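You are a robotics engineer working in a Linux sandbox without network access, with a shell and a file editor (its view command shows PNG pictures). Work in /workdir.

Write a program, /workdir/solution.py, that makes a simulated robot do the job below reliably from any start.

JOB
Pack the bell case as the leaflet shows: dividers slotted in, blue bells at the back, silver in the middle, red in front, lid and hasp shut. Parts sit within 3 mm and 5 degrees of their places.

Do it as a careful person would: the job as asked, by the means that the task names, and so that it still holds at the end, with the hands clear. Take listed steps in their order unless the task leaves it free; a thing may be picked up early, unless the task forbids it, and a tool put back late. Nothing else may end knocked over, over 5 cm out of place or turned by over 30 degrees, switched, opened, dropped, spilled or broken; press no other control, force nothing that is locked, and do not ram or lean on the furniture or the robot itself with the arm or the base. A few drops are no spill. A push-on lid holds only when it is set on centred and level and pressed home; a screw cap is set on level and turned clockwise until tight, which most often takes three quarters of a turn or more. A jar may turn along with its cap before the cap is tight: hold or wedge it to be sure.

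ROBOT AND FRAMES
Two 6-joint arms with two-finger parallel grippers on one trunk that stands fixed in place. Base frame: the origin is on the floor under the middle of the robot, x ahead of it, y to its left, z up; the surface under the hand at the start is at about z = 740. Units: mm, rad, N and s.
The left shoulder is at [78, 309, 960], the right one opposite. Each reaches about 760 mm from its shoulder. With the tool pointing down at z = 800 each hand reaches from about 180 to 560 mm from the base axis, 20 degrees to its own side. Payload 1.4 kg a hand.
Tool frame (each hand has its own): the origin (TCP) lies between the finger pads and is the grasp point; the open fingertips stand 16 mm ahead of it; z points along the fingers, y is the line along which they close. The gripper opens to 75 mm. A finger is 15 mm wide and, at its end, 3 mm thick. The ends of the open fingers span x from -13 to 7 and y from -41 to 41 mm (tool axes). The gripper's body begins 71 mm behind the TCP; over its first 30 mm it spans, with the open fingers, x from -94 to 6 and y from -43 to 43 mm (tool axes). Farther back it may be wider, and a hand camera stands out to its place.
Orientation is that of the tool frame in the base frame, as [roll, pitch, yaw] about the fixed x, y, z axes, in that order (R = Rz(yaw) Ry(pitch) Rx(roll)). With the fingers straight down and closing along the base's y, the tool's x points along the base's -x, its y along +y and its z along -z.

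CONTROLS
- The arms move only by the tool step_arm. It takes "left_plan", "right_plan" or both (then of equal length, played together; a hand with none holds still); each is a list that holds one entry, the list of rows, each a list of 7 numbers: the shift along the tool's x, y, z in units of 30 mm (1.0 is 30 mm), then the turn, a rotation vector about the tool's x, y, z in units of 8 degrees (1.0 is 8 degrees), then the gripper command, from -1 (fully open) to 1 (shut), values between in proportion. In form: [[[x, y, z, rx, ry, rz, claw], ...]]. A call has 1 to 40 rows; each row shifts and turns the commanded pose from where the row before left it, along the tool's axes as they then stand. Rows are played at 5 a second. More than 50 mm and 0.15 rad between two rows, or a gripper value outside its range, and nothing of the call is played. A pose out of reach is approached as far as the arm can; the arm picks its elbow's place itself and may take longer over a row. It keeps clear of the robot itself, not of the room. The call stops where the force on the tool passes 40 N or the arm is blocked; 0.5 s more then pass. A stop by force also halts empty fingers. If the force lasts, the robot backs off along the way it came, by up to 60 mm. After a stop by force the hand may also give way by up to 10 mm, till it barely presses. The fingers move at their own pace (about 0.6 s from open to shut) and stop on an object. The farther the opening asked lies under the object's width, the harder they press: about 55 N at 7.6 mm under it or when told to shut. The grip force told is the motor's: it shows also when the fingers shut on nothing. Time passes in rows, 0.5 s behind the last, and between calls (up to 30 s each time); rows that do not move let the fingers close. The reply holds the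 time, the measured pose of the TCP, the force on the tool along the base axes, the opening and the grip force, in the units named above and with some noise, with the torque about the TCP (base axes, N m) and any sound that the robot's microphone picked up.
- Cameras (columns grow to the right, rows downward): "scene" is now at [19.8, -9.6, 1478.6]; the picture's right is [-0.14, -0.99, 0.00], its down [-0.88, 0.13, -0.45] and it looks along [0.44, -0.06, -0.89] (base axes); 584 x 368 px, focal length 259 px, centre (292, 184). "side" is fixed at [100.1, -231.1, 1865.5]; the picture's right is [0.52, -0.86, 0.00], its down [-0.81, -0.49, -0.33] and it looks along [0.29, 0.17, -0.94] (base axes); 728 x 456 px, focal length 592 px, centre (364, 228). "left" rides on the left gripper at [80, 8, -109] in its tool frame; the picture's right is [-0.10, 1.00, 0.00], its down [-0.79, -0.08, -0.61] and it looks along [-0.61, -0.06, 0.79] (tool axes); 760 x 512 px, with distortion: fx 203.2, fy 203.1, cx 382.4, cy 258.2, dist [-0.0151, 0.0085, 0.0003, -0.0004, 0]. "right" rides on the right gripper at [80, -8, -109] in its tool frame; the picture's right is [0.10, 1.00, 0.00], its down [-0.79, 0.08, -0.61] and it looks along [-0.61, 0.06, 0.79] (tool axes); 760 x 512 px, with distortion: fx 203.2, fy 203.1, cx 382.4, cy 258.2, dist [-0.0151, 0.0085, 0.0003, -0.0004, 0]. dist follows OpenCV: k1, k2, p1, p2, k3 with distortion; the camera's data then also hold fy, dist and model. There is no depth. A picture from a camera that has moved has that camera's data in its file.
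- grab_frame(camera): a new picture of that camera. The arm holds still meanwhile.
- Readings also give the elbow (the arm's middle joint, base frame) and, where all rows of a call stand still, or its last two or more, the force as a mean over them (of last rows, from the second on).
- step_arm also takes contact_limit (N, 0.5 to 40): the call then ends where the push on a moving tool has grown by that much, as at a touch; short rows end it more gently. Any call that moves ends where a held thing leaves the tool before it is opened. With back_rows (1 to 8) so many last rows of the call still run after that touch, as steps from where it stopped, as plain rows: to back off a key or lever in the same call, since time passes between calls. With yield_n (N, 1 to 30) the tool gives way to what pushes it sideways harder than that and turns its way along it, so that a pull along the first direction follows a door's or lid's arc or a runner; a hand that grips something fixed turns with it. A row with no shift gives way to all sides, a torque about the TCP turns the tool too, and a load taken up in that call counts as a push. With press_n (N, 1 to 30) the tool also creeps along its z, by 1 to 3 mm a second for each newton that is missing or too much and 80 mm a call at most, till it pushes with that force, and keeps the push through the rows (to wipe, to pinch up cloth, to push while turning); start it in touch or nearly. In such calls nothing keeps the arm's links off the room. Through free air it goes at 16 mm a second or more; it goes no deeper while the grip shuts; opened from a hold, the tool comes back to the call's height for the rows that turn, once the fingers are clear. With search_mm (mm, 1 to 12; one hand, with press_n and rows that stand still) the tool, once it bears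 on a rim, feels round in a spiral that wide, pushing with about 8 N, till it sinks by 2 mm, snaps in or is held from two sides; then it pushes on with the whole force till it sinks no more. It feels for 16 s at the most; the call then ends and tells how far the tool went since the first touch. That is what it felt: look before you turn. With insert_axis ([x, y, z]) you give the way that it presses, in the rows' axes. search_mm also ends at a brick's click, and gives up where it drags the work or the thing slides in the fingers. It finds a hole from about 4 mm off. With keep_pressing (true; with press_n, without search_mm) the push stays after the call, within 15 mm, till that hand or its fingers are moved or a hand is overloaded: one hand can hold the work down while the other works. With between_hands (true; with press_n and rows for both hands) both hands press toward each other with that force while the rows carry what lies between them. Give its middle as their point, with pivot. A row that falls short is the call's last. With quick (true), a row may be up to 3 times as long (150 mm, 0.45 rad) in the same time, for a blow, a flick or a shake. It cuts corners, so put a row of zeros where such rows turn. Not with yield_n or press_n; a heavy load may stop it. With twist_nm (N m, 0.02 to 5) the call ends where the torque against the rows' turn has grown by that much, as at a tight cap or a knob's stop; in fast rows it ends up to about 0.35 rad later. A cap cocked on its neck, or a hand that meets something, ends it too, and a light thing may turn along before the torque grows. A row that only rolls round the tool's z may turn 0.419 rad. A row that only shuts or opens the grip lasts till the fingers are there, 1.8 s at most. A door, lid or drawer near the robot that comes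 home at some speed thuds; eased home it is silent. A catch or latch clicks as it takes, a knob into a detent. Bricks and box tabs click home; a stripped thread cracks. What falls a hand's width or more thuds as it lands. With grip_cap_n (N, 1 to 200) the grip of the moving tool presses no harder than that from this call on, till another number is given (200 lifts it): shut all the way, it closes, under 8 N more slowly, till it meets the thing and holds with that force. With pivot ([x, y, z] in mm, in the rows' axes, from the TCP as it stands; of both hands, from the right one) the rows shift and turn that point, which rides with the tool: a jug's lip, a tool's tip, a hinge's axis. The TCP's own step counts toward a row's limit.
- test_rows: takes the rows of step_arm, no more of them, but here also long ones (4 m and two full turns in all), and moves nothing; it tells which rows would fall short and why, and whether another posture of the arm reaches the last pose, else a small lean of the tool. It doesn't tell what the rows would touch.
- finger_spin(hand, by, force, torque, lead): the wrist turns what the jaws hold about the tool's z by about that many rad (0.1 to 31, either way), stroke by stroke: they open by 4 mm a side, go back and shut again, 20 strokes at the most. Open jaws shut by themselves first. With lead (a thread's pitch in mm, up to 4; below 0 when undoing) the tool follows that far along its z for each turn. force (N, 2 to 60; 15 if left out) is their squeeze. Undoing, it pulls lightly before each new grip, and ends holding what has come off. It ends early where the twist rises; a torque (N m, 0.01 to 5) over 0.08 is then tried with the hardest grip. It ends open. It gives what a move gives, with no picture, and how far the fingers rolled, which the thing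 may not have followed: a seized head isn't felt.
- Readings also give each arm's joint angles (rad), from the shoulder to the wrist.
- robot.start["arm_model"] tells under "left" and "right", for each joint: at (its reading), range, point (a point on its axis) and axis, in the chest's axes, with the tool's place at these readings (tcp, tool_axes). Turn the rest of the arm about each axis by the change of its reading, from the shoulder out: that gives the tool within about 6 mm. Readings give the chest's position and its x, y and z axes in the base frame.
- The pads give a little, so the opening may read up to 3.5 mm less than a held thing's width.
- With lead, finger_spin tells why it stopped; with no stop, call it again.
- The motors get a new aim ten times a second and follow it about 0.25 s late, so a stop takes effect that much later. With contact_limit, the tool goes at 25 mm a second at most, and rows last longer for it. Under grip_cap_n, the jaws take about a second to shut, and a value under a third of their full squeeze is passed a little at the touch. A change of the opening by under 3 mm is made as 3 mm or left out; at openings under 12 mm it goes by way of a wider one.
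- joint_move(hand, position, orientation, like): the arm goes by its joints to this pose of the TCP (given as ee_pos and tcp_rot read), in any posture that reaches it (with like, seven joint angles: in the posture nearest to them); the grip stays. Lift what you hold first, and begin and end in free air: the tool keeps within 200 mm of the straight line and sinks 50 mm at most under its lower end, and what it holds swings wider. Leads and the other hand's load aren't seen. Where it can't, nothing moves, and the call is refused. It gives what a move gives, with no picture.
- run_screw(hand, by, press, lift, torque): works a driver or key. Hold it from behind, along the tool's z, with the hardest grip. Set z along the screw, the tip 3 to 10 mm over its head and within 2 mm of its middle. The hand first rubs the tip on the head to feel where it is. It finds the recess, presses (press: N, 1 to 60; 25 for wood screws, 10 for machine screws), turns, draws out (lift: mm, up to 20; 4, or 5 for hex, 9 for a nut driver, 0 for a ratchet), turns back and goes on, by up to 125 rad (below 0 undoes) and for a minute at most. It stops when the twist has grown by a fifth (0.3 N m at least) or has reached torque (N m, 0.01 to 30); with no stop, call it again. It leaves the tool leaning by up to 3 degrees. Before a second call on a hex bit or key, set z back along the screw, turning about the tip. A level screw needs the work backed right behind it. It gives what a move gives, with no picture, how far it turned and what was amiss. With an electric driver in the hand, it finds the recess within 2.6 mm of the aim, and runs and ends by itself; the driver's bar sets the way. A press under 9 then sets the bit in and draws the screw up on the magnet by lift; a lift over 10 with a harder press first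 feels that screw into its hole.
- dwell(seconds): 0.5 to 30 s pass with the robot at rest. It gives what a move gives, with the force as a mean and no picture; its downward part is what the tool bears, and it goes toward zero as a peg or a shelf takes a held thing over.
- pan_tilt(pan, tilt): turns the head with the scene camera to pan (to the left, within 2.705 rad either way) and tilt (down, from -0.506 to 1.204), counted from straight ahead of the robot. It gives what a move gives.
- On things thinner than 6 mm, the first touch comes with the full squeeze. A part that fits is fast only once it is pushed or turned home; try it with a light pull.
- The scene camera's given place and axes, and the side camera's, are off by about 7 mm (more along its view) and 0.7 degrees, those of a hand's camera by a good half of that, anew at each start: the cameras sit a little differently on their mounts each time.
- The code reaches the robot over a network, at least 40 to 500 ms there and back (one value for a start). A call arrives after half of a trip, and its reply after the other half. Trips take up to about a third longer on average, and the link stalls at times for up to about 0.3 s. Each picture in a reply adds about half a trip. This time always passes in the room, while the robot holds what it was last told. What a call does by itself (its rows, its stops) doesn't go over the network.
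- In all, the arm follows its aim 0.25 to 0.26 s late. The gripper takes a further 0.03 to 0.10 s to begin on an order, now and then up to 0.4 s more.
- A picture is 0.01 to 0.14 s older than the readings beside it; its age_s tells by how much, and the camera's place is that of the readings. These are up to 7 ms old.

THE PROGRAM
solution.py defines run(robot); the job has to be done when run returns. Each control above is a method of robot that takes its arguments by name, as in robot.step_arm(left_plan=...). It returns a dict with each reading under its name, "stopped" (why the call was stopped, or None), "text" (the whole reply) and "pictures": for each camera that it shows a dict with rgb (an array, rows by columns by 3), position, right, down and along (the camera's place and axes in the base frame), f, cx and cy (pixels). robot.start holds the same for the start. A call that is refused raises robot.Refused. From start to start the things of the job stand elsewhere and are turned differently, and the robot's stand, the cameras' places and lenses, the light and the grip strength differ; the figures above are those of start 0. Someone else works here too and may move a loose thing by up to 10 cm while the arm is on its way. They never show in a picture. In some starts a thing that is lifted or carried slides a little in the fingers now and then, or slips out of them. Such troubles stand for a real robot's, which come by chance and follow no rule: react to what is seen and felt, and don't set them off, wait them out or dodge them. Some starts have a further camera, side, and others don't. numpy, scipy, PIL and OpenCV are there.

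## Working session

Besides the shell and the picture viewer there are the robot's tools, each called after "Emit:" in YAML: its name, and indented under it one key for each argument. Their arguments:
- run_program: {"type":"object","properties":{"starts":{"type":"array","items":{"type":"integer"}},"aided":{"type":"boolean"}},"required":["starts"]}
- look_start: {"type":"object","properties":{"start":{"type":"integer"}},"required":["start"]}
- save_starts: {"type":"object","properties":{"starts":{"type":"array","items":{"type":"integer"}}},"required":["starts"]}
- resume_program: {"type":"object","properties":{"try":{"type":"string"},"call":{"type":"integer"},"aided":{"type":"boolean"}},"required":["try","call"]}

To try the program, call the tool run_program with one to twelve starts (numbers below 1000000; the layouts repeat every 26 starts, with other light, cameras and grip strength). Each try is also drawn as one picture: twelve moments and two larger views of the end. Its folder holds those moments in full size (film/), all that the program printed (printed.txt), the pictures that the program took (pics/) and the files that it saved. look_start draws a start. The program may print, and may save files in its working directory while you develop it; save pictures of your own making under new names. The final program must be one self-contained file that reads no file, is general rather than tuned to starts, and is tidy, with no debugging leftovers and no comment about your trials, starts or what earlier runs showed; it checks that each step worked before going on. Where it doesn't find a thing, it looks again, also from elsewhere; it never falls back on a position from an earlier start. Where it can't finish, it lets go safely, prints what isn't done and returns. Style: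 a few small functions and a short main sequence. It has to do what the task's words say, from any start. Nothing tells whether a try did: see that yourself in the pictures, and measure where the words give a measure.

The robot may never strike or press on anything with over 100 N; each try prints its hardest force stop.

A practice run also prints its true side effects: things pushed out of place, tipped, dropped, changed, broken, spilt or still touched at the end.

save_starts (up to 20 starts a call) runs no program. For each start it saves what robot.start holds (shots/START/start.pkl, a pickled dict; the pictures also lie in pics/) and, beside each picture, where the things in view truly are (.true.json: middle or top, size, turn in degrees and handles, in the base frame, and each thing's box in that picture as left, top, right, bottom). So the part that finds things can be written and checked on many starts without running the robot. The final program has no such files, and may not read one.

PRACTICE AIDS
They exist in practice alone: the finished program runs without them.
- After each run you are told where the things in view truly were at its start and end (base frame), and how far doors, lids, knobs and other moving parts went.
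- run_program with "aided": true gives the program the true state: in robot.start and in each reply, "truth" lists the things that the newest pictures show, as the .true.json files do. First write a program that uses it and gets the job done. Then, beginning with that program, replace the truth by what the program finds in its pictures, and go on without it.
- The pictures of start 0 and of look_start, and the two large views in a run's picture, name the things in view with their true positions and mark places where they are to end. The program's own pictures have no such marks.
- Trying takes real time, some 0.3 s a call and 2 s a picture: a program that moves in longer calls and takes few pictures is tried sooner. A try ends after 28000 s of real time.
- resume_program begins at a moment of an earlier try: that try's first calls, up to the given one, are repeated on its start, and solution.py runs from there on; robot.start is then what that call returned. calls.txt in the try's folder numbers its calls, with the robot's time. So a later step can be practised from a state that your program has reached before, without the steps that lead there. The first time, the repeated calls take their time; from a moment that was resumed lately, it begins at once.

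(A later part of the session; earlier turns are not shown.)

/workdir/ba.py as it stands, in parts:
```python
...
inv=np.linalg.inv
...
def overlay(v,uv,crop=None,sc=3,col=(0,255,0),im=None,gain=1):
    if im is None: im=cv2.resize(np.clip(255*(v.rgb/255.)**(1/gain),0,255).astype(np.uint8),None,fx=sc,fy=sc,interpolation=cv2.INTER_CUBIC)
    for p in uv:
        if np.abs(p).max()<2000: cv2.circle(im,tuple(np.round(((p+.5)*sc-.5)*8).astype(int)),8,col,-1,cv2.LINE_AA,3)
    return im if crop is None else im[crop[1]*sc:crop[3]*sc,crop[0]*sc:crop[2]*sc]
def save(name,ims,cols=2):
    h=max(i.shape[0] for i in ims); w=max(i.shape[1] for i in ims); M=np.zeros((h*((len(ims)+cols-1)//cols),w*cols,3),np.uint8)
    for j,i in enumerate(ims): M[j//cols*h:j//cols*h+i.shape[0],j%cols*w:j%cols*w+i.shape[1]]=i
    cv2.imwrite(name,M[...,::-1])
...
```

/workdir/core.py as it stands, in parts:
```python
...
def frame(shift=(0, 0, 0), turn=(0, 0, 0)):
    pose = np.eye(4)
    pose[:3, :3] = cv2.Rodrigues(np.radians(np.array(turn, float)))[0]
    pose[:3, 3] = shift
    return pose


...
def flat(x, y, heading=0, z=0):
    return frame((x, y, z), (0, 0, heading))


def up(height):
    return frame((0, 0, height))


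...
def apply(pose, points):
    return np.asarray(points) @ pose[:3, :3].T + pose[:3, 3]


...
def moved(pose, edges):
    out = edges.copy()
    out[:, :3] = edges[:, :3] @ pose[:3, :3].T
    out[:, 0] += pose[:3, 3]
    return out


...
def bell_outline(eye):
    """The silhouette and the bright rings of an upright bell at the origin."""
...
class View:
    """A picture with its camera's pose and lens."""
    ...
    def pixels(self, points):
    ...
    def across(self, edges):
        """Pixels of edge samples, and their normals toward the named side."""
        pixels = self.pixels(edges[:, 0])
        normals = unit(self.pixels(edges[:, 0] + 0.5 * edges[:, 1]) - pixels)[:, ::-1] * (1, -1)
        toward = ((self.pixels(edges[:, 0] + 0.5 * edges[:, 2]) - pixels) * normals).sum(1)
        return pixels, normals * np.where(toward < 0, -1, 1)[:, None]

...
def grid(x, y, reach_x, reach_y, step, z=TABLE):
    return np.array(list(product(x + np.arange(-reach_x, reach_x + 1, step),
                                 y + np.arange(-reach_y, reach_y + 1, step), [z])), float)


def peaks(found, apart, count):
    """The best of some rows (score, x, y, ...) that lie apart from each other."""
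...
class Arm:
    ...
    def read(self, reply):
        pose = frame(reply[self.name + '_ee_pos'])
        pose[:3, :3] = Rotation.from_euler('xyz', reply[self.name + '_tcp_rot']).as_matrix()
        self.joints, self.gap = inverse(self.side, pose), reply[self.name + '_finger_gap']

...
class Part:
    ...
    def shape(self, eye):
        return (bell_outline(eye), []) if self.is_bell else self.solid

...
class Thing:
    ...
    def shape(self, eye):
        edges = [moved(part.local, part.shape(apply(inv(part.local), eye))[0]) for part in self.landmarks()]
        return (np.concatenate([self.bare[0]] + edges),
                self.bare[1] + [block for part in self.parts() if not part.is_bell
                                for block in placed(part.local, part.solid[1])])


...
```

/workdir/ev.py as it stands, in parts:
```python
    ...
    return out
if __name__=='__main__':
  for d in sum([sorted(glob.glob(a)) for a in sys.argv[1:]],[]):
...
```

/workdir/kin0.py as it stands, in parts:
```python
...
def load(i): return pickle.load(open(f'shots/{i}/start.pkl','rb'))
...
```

Emit:
run_program:
  starts: [8,2,6,14]
  aided: true

```text
start 8: the program ran to its end; ended at 361 s after 178 calls; force stops 0; side effects: case blue1 on the floor; picture: runs/026_start8/film.png
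truly, at the start (base frame, mm): bell case middle [461.0, 29.0, 768.0], turned -99.0 degrees; long divider middle [508.0, 318.0, 767.0], turned -97.0 degrees; short divider middle [428.0, 328.0, 767.0], turned -97.0 degrees; long divider middle [468.0, 323.0, 767.0], turned -97.0 degrees; short divider middle [389.0, 333.0, 767.0], turned -97.0 degrees; blue souvenir bell middle [519.0, -220.0, 788.0], turned 91.0 degrees; blue souvenir bell middle [371.0, -299.0, 788.0], turned 91.0 degrees; blue souvenir bell middle [442.0, -147.0, 788.0], turned 91.0 degrees; silver souvenir bell middle [358.0, -140.0, 788.0], turned 114.0 degrees; silver souvenir bell middle [521.0, -295.0, 788.0], turned 91.0 degrees; silver souvenir bell middle [444.0, -222.0, 788.0], turned 91.0 degrees; red souvenir bell middle [446.0, -297.0, 788.0], turned 91.0 degrees; red souvenir bell middle [517.0, -145.0, 788.0], turned 91.0 degrees; red souvenir bell middle [369.0, -224.0, 788.0], turned 91.0 degrees; divider tray middle [448.0, 326.0, 753.0], turned -97.0 degrees; souvenir bell tray middle [444.0, -222.0, 747.0], turned -89.0 degrees
truly, at the end (base frame, mm): bell case middle [461.0, 29.0, 768.0], turned -99.0 degrees; long divider middle [508.0, 318.0, 767.0], turned -97.0 degrees; short divider middle [428.0, 328.0, 767.0], turned -97.0 degrees; long divider middle [468.0, 323.0, 767.0], turned -97.0 degrees; short divider middle [389.0, 333.0, 767.0], turned -97.0 degrees; blue souvenir bell middle [620.0, -247.0, 752.0], turned -170.0 degrees; blue souvenir bell middle [182.0, -196.0, 38.0], turned 178.0 degrees; blue souvenir bell middle [509.0, -190.0, 758.0], turned -80.0 degrees; silver souvenir bell middle [425.0, -181.0, 758.0], turned 60.0 degrees; silver souvenir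 bell middle [454.0, -257.0, 759.0], turned 69.0 degrees; silver souvenir bell middle [444.0, -251.0, 766.0], turned 17.0 degrees; red souvenir bell middle [464.0, -426.0, 753.0], turned -109.0 degrees; red souvenir bell middle [450.0, -107.0, 759.0], turned 40.0 degrees; red souvenir bell middle [424.0, -259.0, 773.0], turned -109.0 degrees; souvenir bell tray middle [444.0, -222.0, 747.0], turned -89.0 degrees; brass hasp middle [594.0, 8.0, 991.0], turned to 80.0 degrees (shut 0.0, open 100.0)
truly, parts that move: brass hasp turns from 0 (shut) to 100 (open) degrees: 80 at the start, 80 to 80 on the way, 80 at the end; bell case lid turns from 0 (shut) to 100 (open) degrees: 100 at the start, 100 to 100 on the way, 100 at the end
silver lift 94 lean 19 [('s', 100, 759.0)] 9
silver lift 104 lean 22 [('s', 100, 759.0), ('s', 100, 759.0)] 9
silver lift 100 lean 12 [('s', 100, 759.0), ('s', 100, 759.0), ('s', 84, 771.0)] 9
red lift 94 lean 8 [('s', 100, 759.0), ('s', 100, 759.0), ('s', 90, 766.0), ('r', 100, 753.0)] 9
blue lift 93 lean 12 [('b', 61, 38.0), ('s', 100, 759.0), ('s', 100, 759.0), ('s', 90, 766.0), ('r', 100, 753.0)] 9
blue lift 101 lean 7 [('b', 61, 38.0), ('b', 100, 758.0), ('s', 100, 758.0), ('s', 100, 759.0), ('s', 90, 766.0), ('r', 100, 753.0)] 9
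blue lift 103 lean 9 [('b', 100, 752.0), ('b', 61, 38.0), ('b', 100, 758.0), ('s', 100, 758.0), ('s', 100, 759.0), ('s', 90, 766.0), ('r', 100, 753.0)] 9
red lift 101 lean 16 [('b', 100, 752.0), ('b', 61, 38.0), ('b', 100, 758.0), ('s', 100, 758.0), ('s', 100, 759.0), ('s', 90, 766.0), ('r', 100, 753.0), ('r', 100, 759.0)] 9
red lift 95 lean 8 [('b', 100, 752.0), ('b', 61, 38.0), ('b', 100, 758.0), ('s', 100, 758.0), ('s', 100, 759.0), ('s', 90, 766.0), ('r', 100, 753.0), ('r', 100, 759.0), ('r', 81, 773.0)] 9

start 2: the program ran to its end; ended at 327 s after 175 calls; force stops 0; side effects: case red2 was dropped, not set down; case blue0 was dropped, not set down; case blue1 was dropped, not set down; picture: runs/026_start2/film.png
truly, at the start (base frame, mm): bell case middle [430.0, -28.0, 768.0], turned -83.0 degrees; long divider middle [462.0, 274.0, 767.0], turned -80.0 degrees; short divider middle [384.0, 261.0, 767.0], turned -80.0 degrees; long divider middle [423.0, 267.0, 767.0], turned -80.0 degrees; short divider middle [344.0, 254.0, 767.0], turned -80.0 degrees; blue souvenir bell middle [459.0, -286.0, 788.0], turned 92.0 degrees; blue souvenir bell middle [312.0, -366.0, 788.0], turned 92.0 degrees; blue souvenir bell middle [381.0, -214.0, 788.0], turned 92.0 degrees; silver souvenir bell middle [307.0, -217.0, 788.0], turned 92.0 degrees; silver souvenir bell middle [462.0, -361.0, 788.0], turned 92.0 degrees; silver souvenir bell middle [384.0, -289.0, 788.0], turned 92.0 degrees; red souvenir bell middle [387.0, -364.0, 788.0], turned 92.0 degrees; red souvenir bell middle [456.0, -211.0, 788.0], turned 92.0 degrees; red souvenir bell middle [309.0, -291.0, 788.0], turned 92.0 degrees; souvenir bell tray middle [384.0, -289.0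, 747.0], turned -88.0 degrees; brass hasp middle [563.0, -11.0, 991.0], turned to 80.0 degrees (shut 0.0, open 100.0)
truly, at the end (base frame, mm): bell case middle [430.0, -28.0, 768.0], turned -83.0 degrees; long divider middle [462.0, 274.0, 767.0], turned -80.0 degrees; short divider middle [384.0, 261.0, 767.0], turned -80.0 degrees; long divider middle [423.0, 267.0, 767.0], turned -80.0 degrees; short divider middle [344.0, 254.0, 767.0], turned -80.0 degrees; blue souvenir bell middle [454.0, -343.0, 759.0], turned -83.0 degrees; blue souvenir bell middle [268.0, -296.0, 759.0], turned -9.0 degrees; blue souvenir bell middle [456.0, -254.0, 759.0], turned 51.0 degrees; silver souvenir bell middle [292.0, -219.0, 791.0], turned 92.0 degrees; silver souvenir bell middle [457.0, -444.0, 759.0], turned -90.0 degrees; silver souvenir bell middle [406.0, -300.0, 788.0], turned 91.0 degrees; red souvenir bell middle [359.0, -358.0, 788.0], turned 92.0 degrees; red souvenir bell middle [555.0, -147.0, 753.0], turned 10.0 degrees; red souvenir bell middle [319.0, -242.0, 759.0], turned -110.0 degrees; souvenir bell tray middle [384.0, -289.0, 747.0], turned -88.0 degrees; divider tray middle [403.0, 264.0, 753.0], turned -80.0 degrees
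truly, parts that move: brass hasp turns from 0 (shut) to 100 (open) degrees: 80 at the start, 80 to 80 on the way, 80 at the end; bell case lid turns from 0 (shut) to 100 (open) degrees: 100 at the start, 100 to 100 on the way, 100 at the end
silver lift 109 lean 22 [] 9
blue lift 102 lean 21 [('b', 100, 759.0)] 9
silver lift 101 lean 19 [('b', 100, 759.0), ('s', 12, 791.0)] 9
red lift 95 lean 19 [('b', 100, 759.0), ('s', 12, 791.0)] 9
red lift 87 lean 14 [('b', 100, 759.0), ('s', 12, 791.0), ('r', 100, 753.0)] 9
blue lift 103 lean 14 [('b', 100, 759.0), ('b', 100, 759.0), ('s', 12, 791.0), ('r', 100, 753.0)] 9
silver lift 92 lean 11 [('b', 100, 759.0), ('b', 100, 759.0), ('s', 12, 791.0), ('s', 111, 760.0), ('r', 100, 753.0)] 9
blue lift 97 lean 11 [('b', 100, 759.0), ('b', 100, 759.0), ('b', 100, 759.0), ('s', 12, 791.0), ('s', 110, 759.0), ('r', 100, 753.0)] 9
red lift 87 lean 4 [('b', 100, 759.0), ('b', 99, 759.0), ('b', 100, 759.0), ('s', 12, 791.0), ('s', 110, 759.0), ('r', 100, 753.0), ('r', 100, 759.0)] 9

start 6: the program ran to its end; ended at 337 s after 186 calls; force stops 0; side effects: none; picture: runs/026_start6/film.png
truly, at the start (base frame, mm): bell case middle [450.0, 34.0, 768.0], turned -98.0 degrees; long divider middle [526.0, 334.0, 767.0], turned -92.0 degrees; short divider middle [446.0, 336.0, 767.0], turned -92.0 degrees; long divider middle [486.0, 335.0, 767.0], turned -92.0 degrees; short divider middle [406.0, 337.0, 767.0], turned -92.0 degrees; blue souvenir bell middle [510.0, -240.0, 788.0], turned 90.0 degrees; blue souvenir bell middle [360.0, -315.0, 788.0], turned 90.0 degrees; blue souvenir bell middle [435.0, -165.0, 788.0], turned 90.0 degrees; silver souvenir bell middle [360.0, -165.0, 788.0], turned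 90.0 degrees; silver souvenir bell middle [510.0, -315.0, 788.0], turned 90.0 degrees; silver souvenir bell middle [435.0, -240.0, 788.0], turned 90.0 degrees; red souvenir bell middle [435.0, -315.0, 788.0], turned 90.0 degrees; red souvenir bell middle [510.0, -165.0, 788.0], turned 90.0 degrees; red souvenir bell middle [360.0, -240.0, 788.0], turned 90.0 degrees; souvenir bell tray middle [435.0, -240.0, 747.0], turned -90.0 degrees; divider tray middle [466.0, 335.0, 753.0], turned -92.0 degrees
truly, at the end (base frame, mm): bell case middle [450.0, 34.0, 768.0], turned -98.0 degrees; long divider middle [526.0, 334.0, 767.0], turned -92.0 degrees; short divider middle [446.0, 336.0, 767.0], turned -92.0 degrees; long divider middle [486.0, 335.0, 767.0], turned -92.0 degrees; short divider middle [406.0, 337.0, 767.0], turned -92.0 degrees; blue souvenir bell middle [467.0, -256.0, 779.0], turned 136.0 degrees; blue souvenir bell middle [302.0, -334.0, 761.0], turned 103.0 degrees; blue souvenir bell middle [473.0, -236.0, 759.0], turned 12.0 degrees; silver souvenir bell middle [366.0, -106.0, 761.0], turned -94.0 degrees; silver souvenir bell middle [484.0, -263.0, 775.0], turned 48.0 degrees; silver souvenir bell middle [380.0, -197.0, 759.0], turned 44.0 degrees; red souvenir bell middle [471.0, -254.0, 767.0], turned 149.0 degrees; red souvenir bell middle [556.0, -244.0, 761.0], turned -4.0 degrees; red souvenir bell middle [348.0, -251.0, 791.0], turned 89.0 degrees; souvenir bell tray middle [435.0, -240.0, 747.0], turned -90.0 degrees; brass hasp middle [583.0, 15.0, 991.0], turned to 80.0 degrees (shut 0.0, open 100.0)
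truly, parts that move: brass hasp turns from 0 (shut) to 100 (open) degrees: 80 at the start, 80 to 80 on the way, 80 at the end; bell case lid turns from 0 (shut) to 100 (open) degrees: 100 at the start, 100 to 100 on the way, 100 at the end
red lift 105 lean 18 [('r', 12, 791.0)] 9
red lift 94 lean 20 [('r', 97, 762.0), ('r', 12, 791.0)] 9
blue lift 106 lean 3 [('b', 113, 761.0), ('r', 97, 762.0), ('r', 12, 791.0)] 9
blue lift 104 lean 16 [('b', 113, 761.0), ('b', 100, 759.0), ('r', 97, 762.0), ('r', 12, 791.0)] 9
red lift 90 lean 9 [('b', 113, 761.0), ('b', 100, 759.0), ('r', 88, 768.0), ('r', 97, 762.0), ('r', 12, 791.0)] 9
silver lift 95 lean 6 [('b', 113, 761.0), ('b', 100, 759.0), ('s', 113, 761.0), ('r', 88, 768.0), ('r', 97, 762.0), ('r', 12, 791.0)] 9
silver lift 86 lean 1 [('b', 113, 761.0), ('b', 100, 759.0), ('s', 113, 761.0), ('s', 100, 759.0), ('r', 88, 768.0), ('r', 97, 762.0), ('r', 12, 791.0)] 9
silver lift 113 lean 14 [('b', 113, 761.0), ('b', 100, 759.0), ('s', 113, 761.0), ('s', 76, 776.0), ('s', 100, 759.0), ('r', 88, 768.0), ('r', 96, 762.0), ('r', 12, 791.0)] 9
blue lift 103 lean 21 [('b', 137, 779.0), ('b', 113, 761.0), ('b', 100, 759.0), ('s', 113, 761.0), ('s', 78, 775.0), ('s', 100, 759.0), ('r', 88, 767.0), ('r', 114, 761.0), ('r', 12, 791.0)] 9

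start 14: the program ran to its end; ended at 305 s after 169 calls; force stops 0; side effects: case silver0 on the floor; picture: runs/026_start14/film.png
truly, at the start (base frame, mm): bell case middle [441.0, -25.0, 768.0], turned -106.0 degrees; long divider middle [460.0, 242.0, 767.0], turned -94.0 degrees; short divider middle [380.0, 247.0, 767.0], turned -94.0 degrees; long divider middle [420.0, 245.0, 767.0], turned -94.0 degrees; short divider middle [340.0, 250.0, 767.0], turned -94.0 degrees; blue souvenir bell middle [466.0, -279.0, 788.0], turned 95.0 degrees; blue souvenir bell middle [323.0, -367.0, 788.0], turned 95.0 degrees; blue souvenir bell middle [385.0, -211.0, 788.0], turned 95.0 degrees; silver souvenir bell middle [310.0, -217.0, 788.0], turned 95.0 degrees; silver souvenir bell middle [473.0, -354.0, 788.0], turned 95.0 degrees; silver souvenir bell middle [392.0, -286.0, 788.0], turned 95.0 degrees; red souvenir bell middle [398.0, -360.0, 788.0], turned 95.0 degrees; red souvenir bell middle [460.0, -204.0, 788.0], turned 95.0 degrees; red souvenir bell middle [317.0, -292.0, 788.0], turned 95.0 degrees; souvenir bell tray middle [392.0, -286.0, 747.0], turned -85.0 degrees; brass hasp middle [570.0, -62.0, 991.0], turned to 80.0 degrees (shut 0.0, open 100.0)
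truly, at the end (base frame, mm): bell case middle [441.0, -25.0, 768.0], turned -106.0 degrees; long divider middle [460.0, 242.0, 767.0], turned -94.0 degrees; short divider middle [380.0, 247.0, 767.0], turned -94.0 degrees; long divider middle [420.0, 245.0, 767.0], turned -94.0 degrees; short divider middle [340.0, 250.0, 767.0], turned -94.0 degrees; blue souvenir bell middle [437.0, -352.0, 759.0], turned -121.0 degrees; blue souvenir bell middle [320.0, -379.0, 788.0], turned 90.0 degrees; blue souvenir bell middle [456.0, -226.0, 759.0], turned 76.0 degrees; silver souvenir bell middle [349.0, 7.0, 13.0], turned 140.0 degrees; silver souvenir bell middle [471.0, -351.0, 788.0], turned 94.0 degrees; silver souvenir bell middle [439.0, -300.0, 758.0], turned 70.0 degrees; red souvenir bell middle [339.0, -403.0, 762.0], turned 136.0 degrees; red souvenir bell middle [500.0, -190.0, 759.0], turned 124.0 degrees; red souvenir bell middle [388.0, -267.0, 758.0], turned 113.0 degrees; souvenir bell tray middle [392.0, -286.0, 747.0], turned -85.0 degrees; brass hasp middle [570.0, -62.0, 991.0], turned to 80.0 degrees (shut 0.0, open 100.0)
truly, parts that move: brass hasp turns from 0 (shut) to 100 (open) degrees: 80 at the start, 80 to 80 on the way, 80 at the end; bell case lid turns from 0 (shut) to 100 (open) degrees: 100 at the start, 100 to 100 on the way, 100 at the end
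blue lift 104 lean 9 [('b', 100, 759.0)] 9
silver lift 99 lean 1 [('b', 100, 759.0)] 9
blue lift 85 lean 17 [('b', 100, 759.0)] 9
blue lift 112 lean 18 [('b', 100, 759.0), ('b', 100, 758.0)] 9
silver lift 111 lean 9 [('b', 100, 759.0), ('b', 100, 758.0), ('s', 100, 758.0)] 9
red lift 112 lean 21 [('b', 100, 759.0), ('b', 100, 759.0), ('s', 100, 758.0), ('r', 99, 759.0)] 9
silver lift 94 lean 13 [('b', 100, 759.0), ('b', 100, 759.0), ('s', 100, 13.0), ('s', 100, 758.0), ('r', 99, 759.0)] 9
red lift 108 lean 2 [('b', 100, 759.0), ('b', 100, 759.0), ('s', 100, 13.0), ('s', 100, 758.0), ('r', 97, 762.0), ('r', 99, 759.0)] 9
red lift 86 lean 12 [('b', 100, 759.0), ('b', 100, 759.0), ('s', 100, 13.0), ('s', 100, 758.0), ('r', 97, 762.0), ('r', 99, 759.0), ('r', 100, 758.0)] 9
```

```bash
cd /workdir && cat > dr.py <<'E'
import pickle,dev,glob,numpy as np
from core import *
def data(pattern='runs/026*'):
    out=[]
    for d in sorted(glob.glob(pattern)):
        L=dev.read(d)
        for e in pickle.load(open(d+'/drops.pkl','rb')):
            p=L[e['call']][2]['pictures']['right']; e['pic']=p; e['run']=d; out.append(e)
    return out
def view(e):
    v=View(e['pic']); v.pose=e['pose']; return v
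E
python3 - <<'E'
from dr import *
import ba
D=data(); print(len(D)); pickle.dump(D,open('drops.pkl','wb'))
ims=[cv2.resize(np.asarray(D[i]['pic']['rgb'])[30:330,160:600],None,fx=1.8,fy=1.8,interpolation=cv2.INTER_CUBIC) for i in (8,35,55,80)]
ba.save('v/a.png',ims,2)
print([t for t in D[8]['truth'] if t['tilt']>4])
E
```

```text
100Traceback (most recent call last):
  File "<stdin>", line 6, in <module>
KeyError: 'tilt'
```

View /workdir/v/a.png

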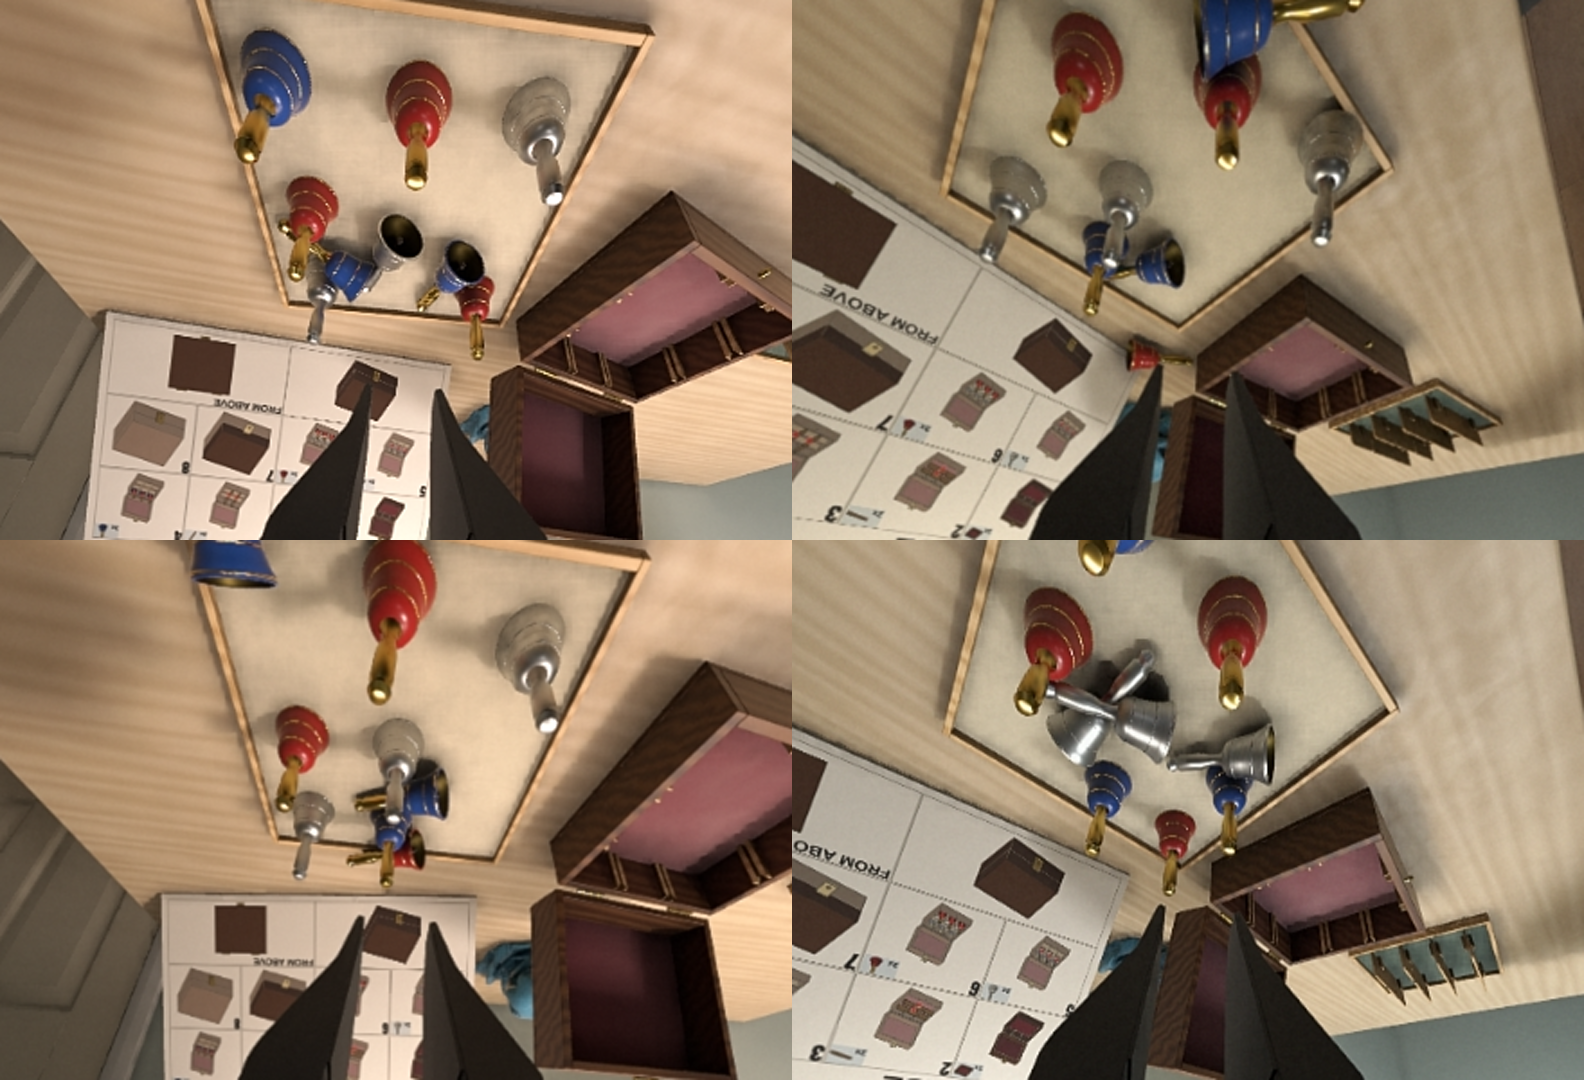

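```bash
cd /workdir
cat > g_stray.py <<'E'
import sys,time
from dr import *
D=pickle.load(open('drops.pkl','rb'))
def groups():
    out=[]
    for e in D:
        key=(e['run'],len(e['known']))
        if out and out[-1][0]==key: out[-1][1].append(e)
        else: out.append((key,[e]))
    return [g for k,g in out if len(g)==3]
def truth(g):
    T={}
    for e in g:
        for t in e['truth']:
            if t['name'].endswith('souvenir bell'):
                if not any(norm(np.subtract(t['centre'],k))<3 for k in T): T[tuple(t['centre'])]=t
    return list(T.values())
def resting(heading,tilt):
    a=np.radians(tilt); return flat(0,0,heading,20.5*np.sin(a)+42*np.cos(a))@frame(turn=(0,tilt,0))@up(-42)
def grain(view,blur):
    light = view.image.mean(2, keepdims=True) + 40
    dx, dy = (cv2.Sobel(view.image, cv2.CV_32F, *order) / 4 / light for order in ((1, 0), (0, 1)))
    xx, xy, yy = (dx * dx).sum(2), (dx * dy).sum(2), (dy * dy).sum(2)
    g=np.dstack([xx - yy, 2 * xy]) / (xx + yy + 0.1 ** 2)[..., None]
    return cv2.GaussianBlur(g,(0,0),blur) if blur else g
def search(views,grains,stands,shifts):
    found=[]
    for i,pose in enumerate(stands):
        scores=0
        for view,g in zip(views,grains):
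            edges = moved(pose, bell_outline(apply(inv(pose), view.pose[:3, 3])))[::2]
            px,n=view.across(edges); u,v=n.T
            J=np.stack([view.pixels(edges[:,0]+e)-px for e in np.eye(3)[:2]]).reshape(2,-1)
            P=np.float32(px+(shifts[:,:2]@J).reshape(len(shifts),-1,2))
            scores=scores+cv2.remap(g,P,None,cv2.INTER_LINEAR).reshape(len(shifts),-1)@np.float32(np.c_[u*u-v*v,2*u*v]).ravel()/len(px)/len(views)
        k=scores.argmax(); found.append((scores[k],*(apply(pose,(0,0,42))+shifts[k]),i))
    return peaks(found,20,14)
if __name__=='__main__':
  G=groups(); print(len(G))
  for gi in map(int,sys.argv[1:]):
    g=G[gi]; V=[view(e) for e in g]; tray=g[-1]['tray']; T=truth(g); Gr=[grain(v,0) for v in V]
    for tilt,hs,step in ((0,[0],20),(100,range(0,360,10),40)):
        t0=time.time()
        stands=[tray@flat(x,y,0,6*(max(abs(x),abs(y))<120))@resting(h,tilt) for x,y,_ in grid(0,0,220,220,step) for h in hs]
        F=search(V,Gr,stands,grid(0,0,step/2-1,step/2-1,2,0)); s=''
        for f in F:
            t=min(T,key=lambda t:norm(t['centre']-f[1:4])); d=norm(t['centre']-f[1:4])
            s+=' %.0f%s'%(f[0]*100,'(%s%d:%.0f)'%(t['name'][0],t['tilt'],d) if d<14 else '')
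        print(gi,tilt,'%.0fs'%(time.time()-t0),sorted(t['tilt'] for t in T if t['tilt']>3),s,flush=True)
E
export OMP_NUM_THREADS=1 OPENBLAS_NUM_THREADS=1; (python3 g_stray.py 0 1 2 9 10 11 > /tmp/a & python3 g_stray.py 16 17 18 25 26 27 > /tmp/b; wait); cat /tmp/a /tmp/b
```

```text
32
0 0 2s [100]  63(b0:7) 62(r0:6) 60(r0:10) 58(b0:5) 56(s0:8) 51(s0:6) 49(r0:7) 41(s0:9) 19 19 17 17 17 16
0 100 21s [100]  32 32(b100:6) 31 31 30 30 29 28 28 28 27 27 27 27
1 0 2s [100, 100]  63(r0:6) 54(s0:6) 53(s0:6) 52(b0:6) 52(r0:7) 50(r0:10) 38(s0:10) 20 20 20 17 16 16 15
1 100 21s [100, 100]  60(b100:9) 34 32 31 31 30 29 29 28 28 28(b100:9) 27 27 27
2 0 2s [100, 100, 100]  63(r0:6) 59(r0:7) 57(b0:6) 53(s0:6) 51(r0:10) 36(s0:10) 21 20 20 20 18 17 16 15
2 100 21s [100, 100, 100]  62(b100:10) 38(s100:13) 33 32 32 32 31 30 29 29(b100:7) 28 28 28 28
9 0 2s [12, 100, 100]  61(r0:3) 59(r0:3) 55(b0:3) 52(s0:3) 47(s0:4) 42(b0:4) 20 20(s12:7) 19 18 18 18 17 17
9 100 22s [12, 100, 100]  53(b100:5) 35 32(r100:7) 31 30 30 29 29 28 28 28 27 27 27
10 0 2s [12, 100, 100, 100]  65(r0:3) 50(r0:4) 50(s0:4) 49(s0:4) 43(b0:4) 24 20 19 19 19 19 18(s12:7) 17 16
10 100 22s [12, 100, 100, 100]  52(b100:5) 36 35(r100:6) 33(b100:6) 31 30 30 30 29 29 28 28 28 28
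11 0 2s [12, 100, 100, 100, 111]  63(r0:3) 52(r0:4) 52(s0:4) 40(b0:5) 21 20 19 19(s12:4) 19 19 19 18 16 16
11 100 21s [12, 100, 100, 100, 111]  50(b100:5) 35 33(r100:8) 33 33 32 31(b100:6) 31 31 31 31 30 30 29
32
16 0 2s [12, 97, 113]  66 59 57 56 51 44 35 18 16 16 15 14 13 12
16 100 21s [12, 97, 113]  45 34 31 31 31 31 28 27 27 27 26(r97:7) 26 25 25
17 0 2s [12, 97, 100, 113]  58 56 50 50 46 35 21 16 16 15 14 13 13 13
17 100 22s [12, 97, 100, 113]  45 34 33 31 29 28 28 27 27 26 26 26 26(b100:13) 26
18 0 2s [12, 88, 97, 100, 113]  58 51 45 45 33 24 19 18 17 16 16 16 13 12
18 100 21s [12, 88, 97, 100, 113]  42 35 33 32 31 27 27 27 27 26 26 26 26 26
25 0 2s [84, 100, 100]  68(r0:3) 64(r0:3) 59(r0:4) 55(b0:1) 55(b0:2) 53(b0:4) 19 19 17 17 17 16 16 16
25 100 22s [84, 100, 100]  39(s100:4) 35 32(s100:9) 32 29 29 29 29 28 27 26 26 26 26
26 0 2s [90, 100, 100, 100]  66(r0:3) 62(r0:3) 55(b0:3) 54(b0:4) 53(b0:2) 21 21 17 17 17 17 16 16 16
26 100 21s [90, 100, 100, 100]  39(s90:7) 38(s100:4) 37(r100:4) 34 32 29 29 29 28 27 27 27 26 26
27 0 2s [61, 90, 100, 100, 100]  65(r0:2) 61(r0:3) 55(b0:1) 51(b0:5) 21 20 20 18 17 16 16 15 15 15
27 100 21s [61, 90, 100, 100, 100]  39(s100:5) 36 34(r100:2) 34(s90:7) 34 31 29 29 28 28 27 27 26 26
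```

```bash
cd /workdir && cat > g_stray2.py <<'E'
from g_stray import *
import ba
def truth_in(g):
    T=truth(g); t=next(t for e in g for t in e['truth'] if t['name']=='souvenir bell tray')
    fix=g[-1]['tray']@inv(flat(*t['centre'][:2],(t['yaw']+45)%90-45,740))
    return [dict(t,centre=apply(fix,t['centre'])) for t in T]
def paint(mask,view,pts,w):
    hull=cv2.convexHull(np.int32(view.pixels(pts))); cv2.fillConvexPoly(mask,hull,0); cv2.polylines(mask,[hull],True,0,w)
def mask_bells(view,poses):
    m=np.ones(view.image.shape[:2],np.float32)
    for P in poses:
        e=bell_outline(apply(inv(P),view.pose[:3,3]))[:,0]
        for part in (e[e[:,2]<13],e[(e[:,2]>8)&(e[:,2]<39)],e[e[:,2]>35]):
            if len(part)>2: paint(m,view,apply(P,part),3)
    return m
def run(gi,show=False):
    g=groups()[gi]; V=[view(e) for e in g]; tray=g[-1]['tray']; T=truth_in(g); Gr=[grain(v,0) for v in V]; known=[]; t0=time.time()
    for tilt,hs,step in ((0,[0],20),(100,range(0,360,10),40)):
        stands=[tray@flat(x,y,0,6*(max(abs(x),abs(y))<120))@resting(h,tilt) for x,y,_ in grid(0,0,220,220,step) for h in hs]
        F=search(V,Gr,stands,grid(0,0,step/2-1,step/2-1,2,0)); s=''
        poses=[frame(f[1:4]-apply(stands[int(f[4])],(0,0,42)))@stands[int(f[4])] for f in F]
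        if tilt==0:
            Gr=[gr*mask_bells(v,[p for p,f in zip(poses,F) if f[0]>0.3])[...,None] for v,gr in zip(V,Gr)]; continue
        for f in F[:8]:
            t=min(T,key=lambda t:norm(t['centre']-f[1:4])); d=norm(t['centre']-f[1:4])
            s+=' %.0f%s'%(f[0]*100,'(%s%d:%.0f)'%(t['name'][0],t['tilt'],d) if d<14 else '')
        print(gi,tilt,'%.0fs'%(time.time()-t0),sorted(t['tilt'] for t in T if t['tilt']>3),s,flush=True)
    if show:
        ims=[]
        for e,v in zip(g,V):
            im=None
            class W: rgb=e['pic']['rgb']
            for k,P in enumerate(poses[:6]):
                im=ba.overlay(W,v.pixels(apply(P,bell_outline(apply(inv(P),v.pose[:3,3]))[:,0])),None,2,[(0,255,0),(255,0,255),(0,255,255),(255,255,0),(255,255,255),(0,0,0)][k],im,1.2)
            ims.append(im[0:620,300:1200])
        ba.save('v/s%d.png'%gi,ims,2)
if __name__=='__main__':
    for a in sys.argv[1:]: run(int(a),True)
E
export OMP_NUM_THREADS=1 OPENBLAS_NUM_THREADS=1; (python3 g_stray2.py 0 2 9 11 > /tmp/a & python3 g_stray2.py 16 17 25 27 > /tmp/b; wait); cat /tmp/a /tmp/b
```

```text
0 100 23s [100]  31 31 30 30 28 28 28 27
2 100 23s [100, 100, 100]  45(b100:1) 38(s100:4) 33 32 32 31 31 30
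9 100 24s [12, 100, 100]  50(b100:1) 35 32(r100:3) 31 30 30 29 28
11 100 23s [12, 100, 100, 100, 111]  47(b100:1) 35 33(r100:3) 33 33 32 31 31
16 100 23s [12, 97, 113]  38(r97:4) 34 31 26 25 25 25 25
17 100 23s [12, 97, 100, 113]  39(r97:4) 34 31 28(b100:2) 28 26 26 26
25 100 24s [84, 100, 100]  35 32(s100:12) 32 31(s100:0) 29 29 27 26
27 100 24s [61, 90, 100, 100, 100]  36 34(r100:2) 34(s90:8) 33 31 31(s100:0) 29 28
```

View /workdir/v/s17.png

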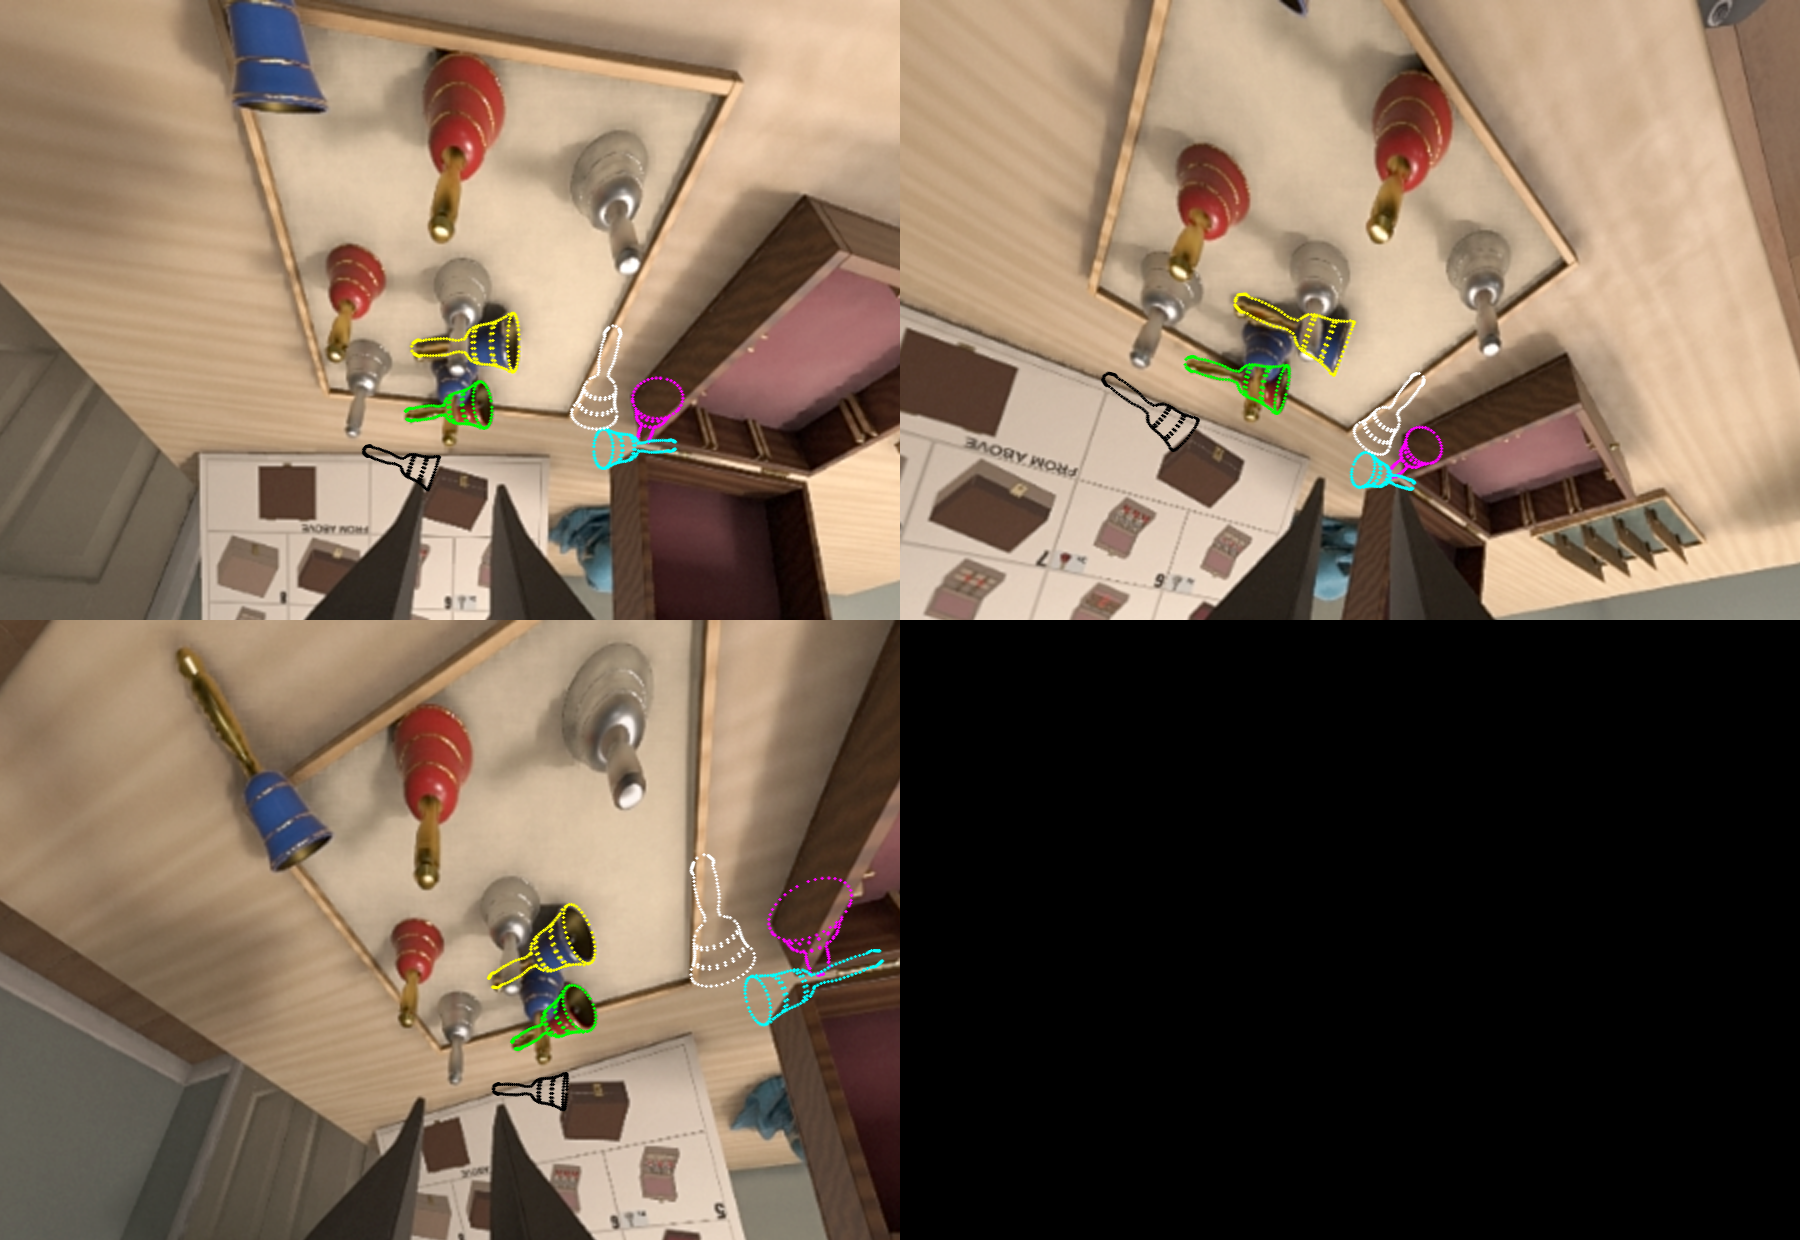

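```bash
cd /workdir && cat lay.py && python3 - <<'E'
import pickle,ba
from core import *
ims=[]
for n in (0,2,4,7,14,19):
    s=pickle.load(open(f'shots/{n}/start.pkl','rb')); p=s['pictures']['scene']; v=View(p)
    class W: rgb=p['rgb']
    im=ba.overlay(W,v.pixels(grid(400,0,200,600,100)),None,2,(0,255,0),None,3)
    ims.append(im[100:620,100:1100])
ba.save('v/a.png',ims,2)
E
```

```text
import json,pickle,numpy as np,core
from core import *
class Fake:
    def __init__(s,n): s.start=pickle.load(open(f'/workdir/shots/{n}/start.pkl','rb'))
def truth(n):
    import glob
    out={}
    for f in sorted(glob.glob(f'/workdir/shots/{n}/pics/*.true.json')):
        for t in json.load(open(f))['things']: out[(t['name'],tuple(t['centre']))]=t
    return list(out.values())
def layout(n):
    T=truth(n); tb=Table(Fake(n))
    def g(name): return next(t for t in T if t['name']==name)
    c=g('bell case'); h=(c['yaw']+90+180)%360-180; tb.state[tb.case.slots]=[*apply(flat(*c['centre'][:2],h),(4,0,0))[:2],h]
    D=[t for t in T if t['name'].endswith(' divider')]; tb.state[tb.rack.slots]=[*np.mean([t['centre'] for t in D],0)[:2],(D[0]['yaw']+180)%180-90]
    B=[t for t in T if t['name'].endswith('souvenir bell')]; tb.state[tb.tray.slots]=[*np.mean([t['centre'] for t in B],0)[:2],(np.median([(t['yaw']+45)%90 for t in B])-45)]
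    for t in T:
        if t['name'].endswith('souvenir bell'):
            q=apply(inv(tb.tray.pose),t['centre']); tb.parts.append(Part(t['name'].split()[0],tb.tray,flat(q[0],q[1],0,6)))
    return tb
```

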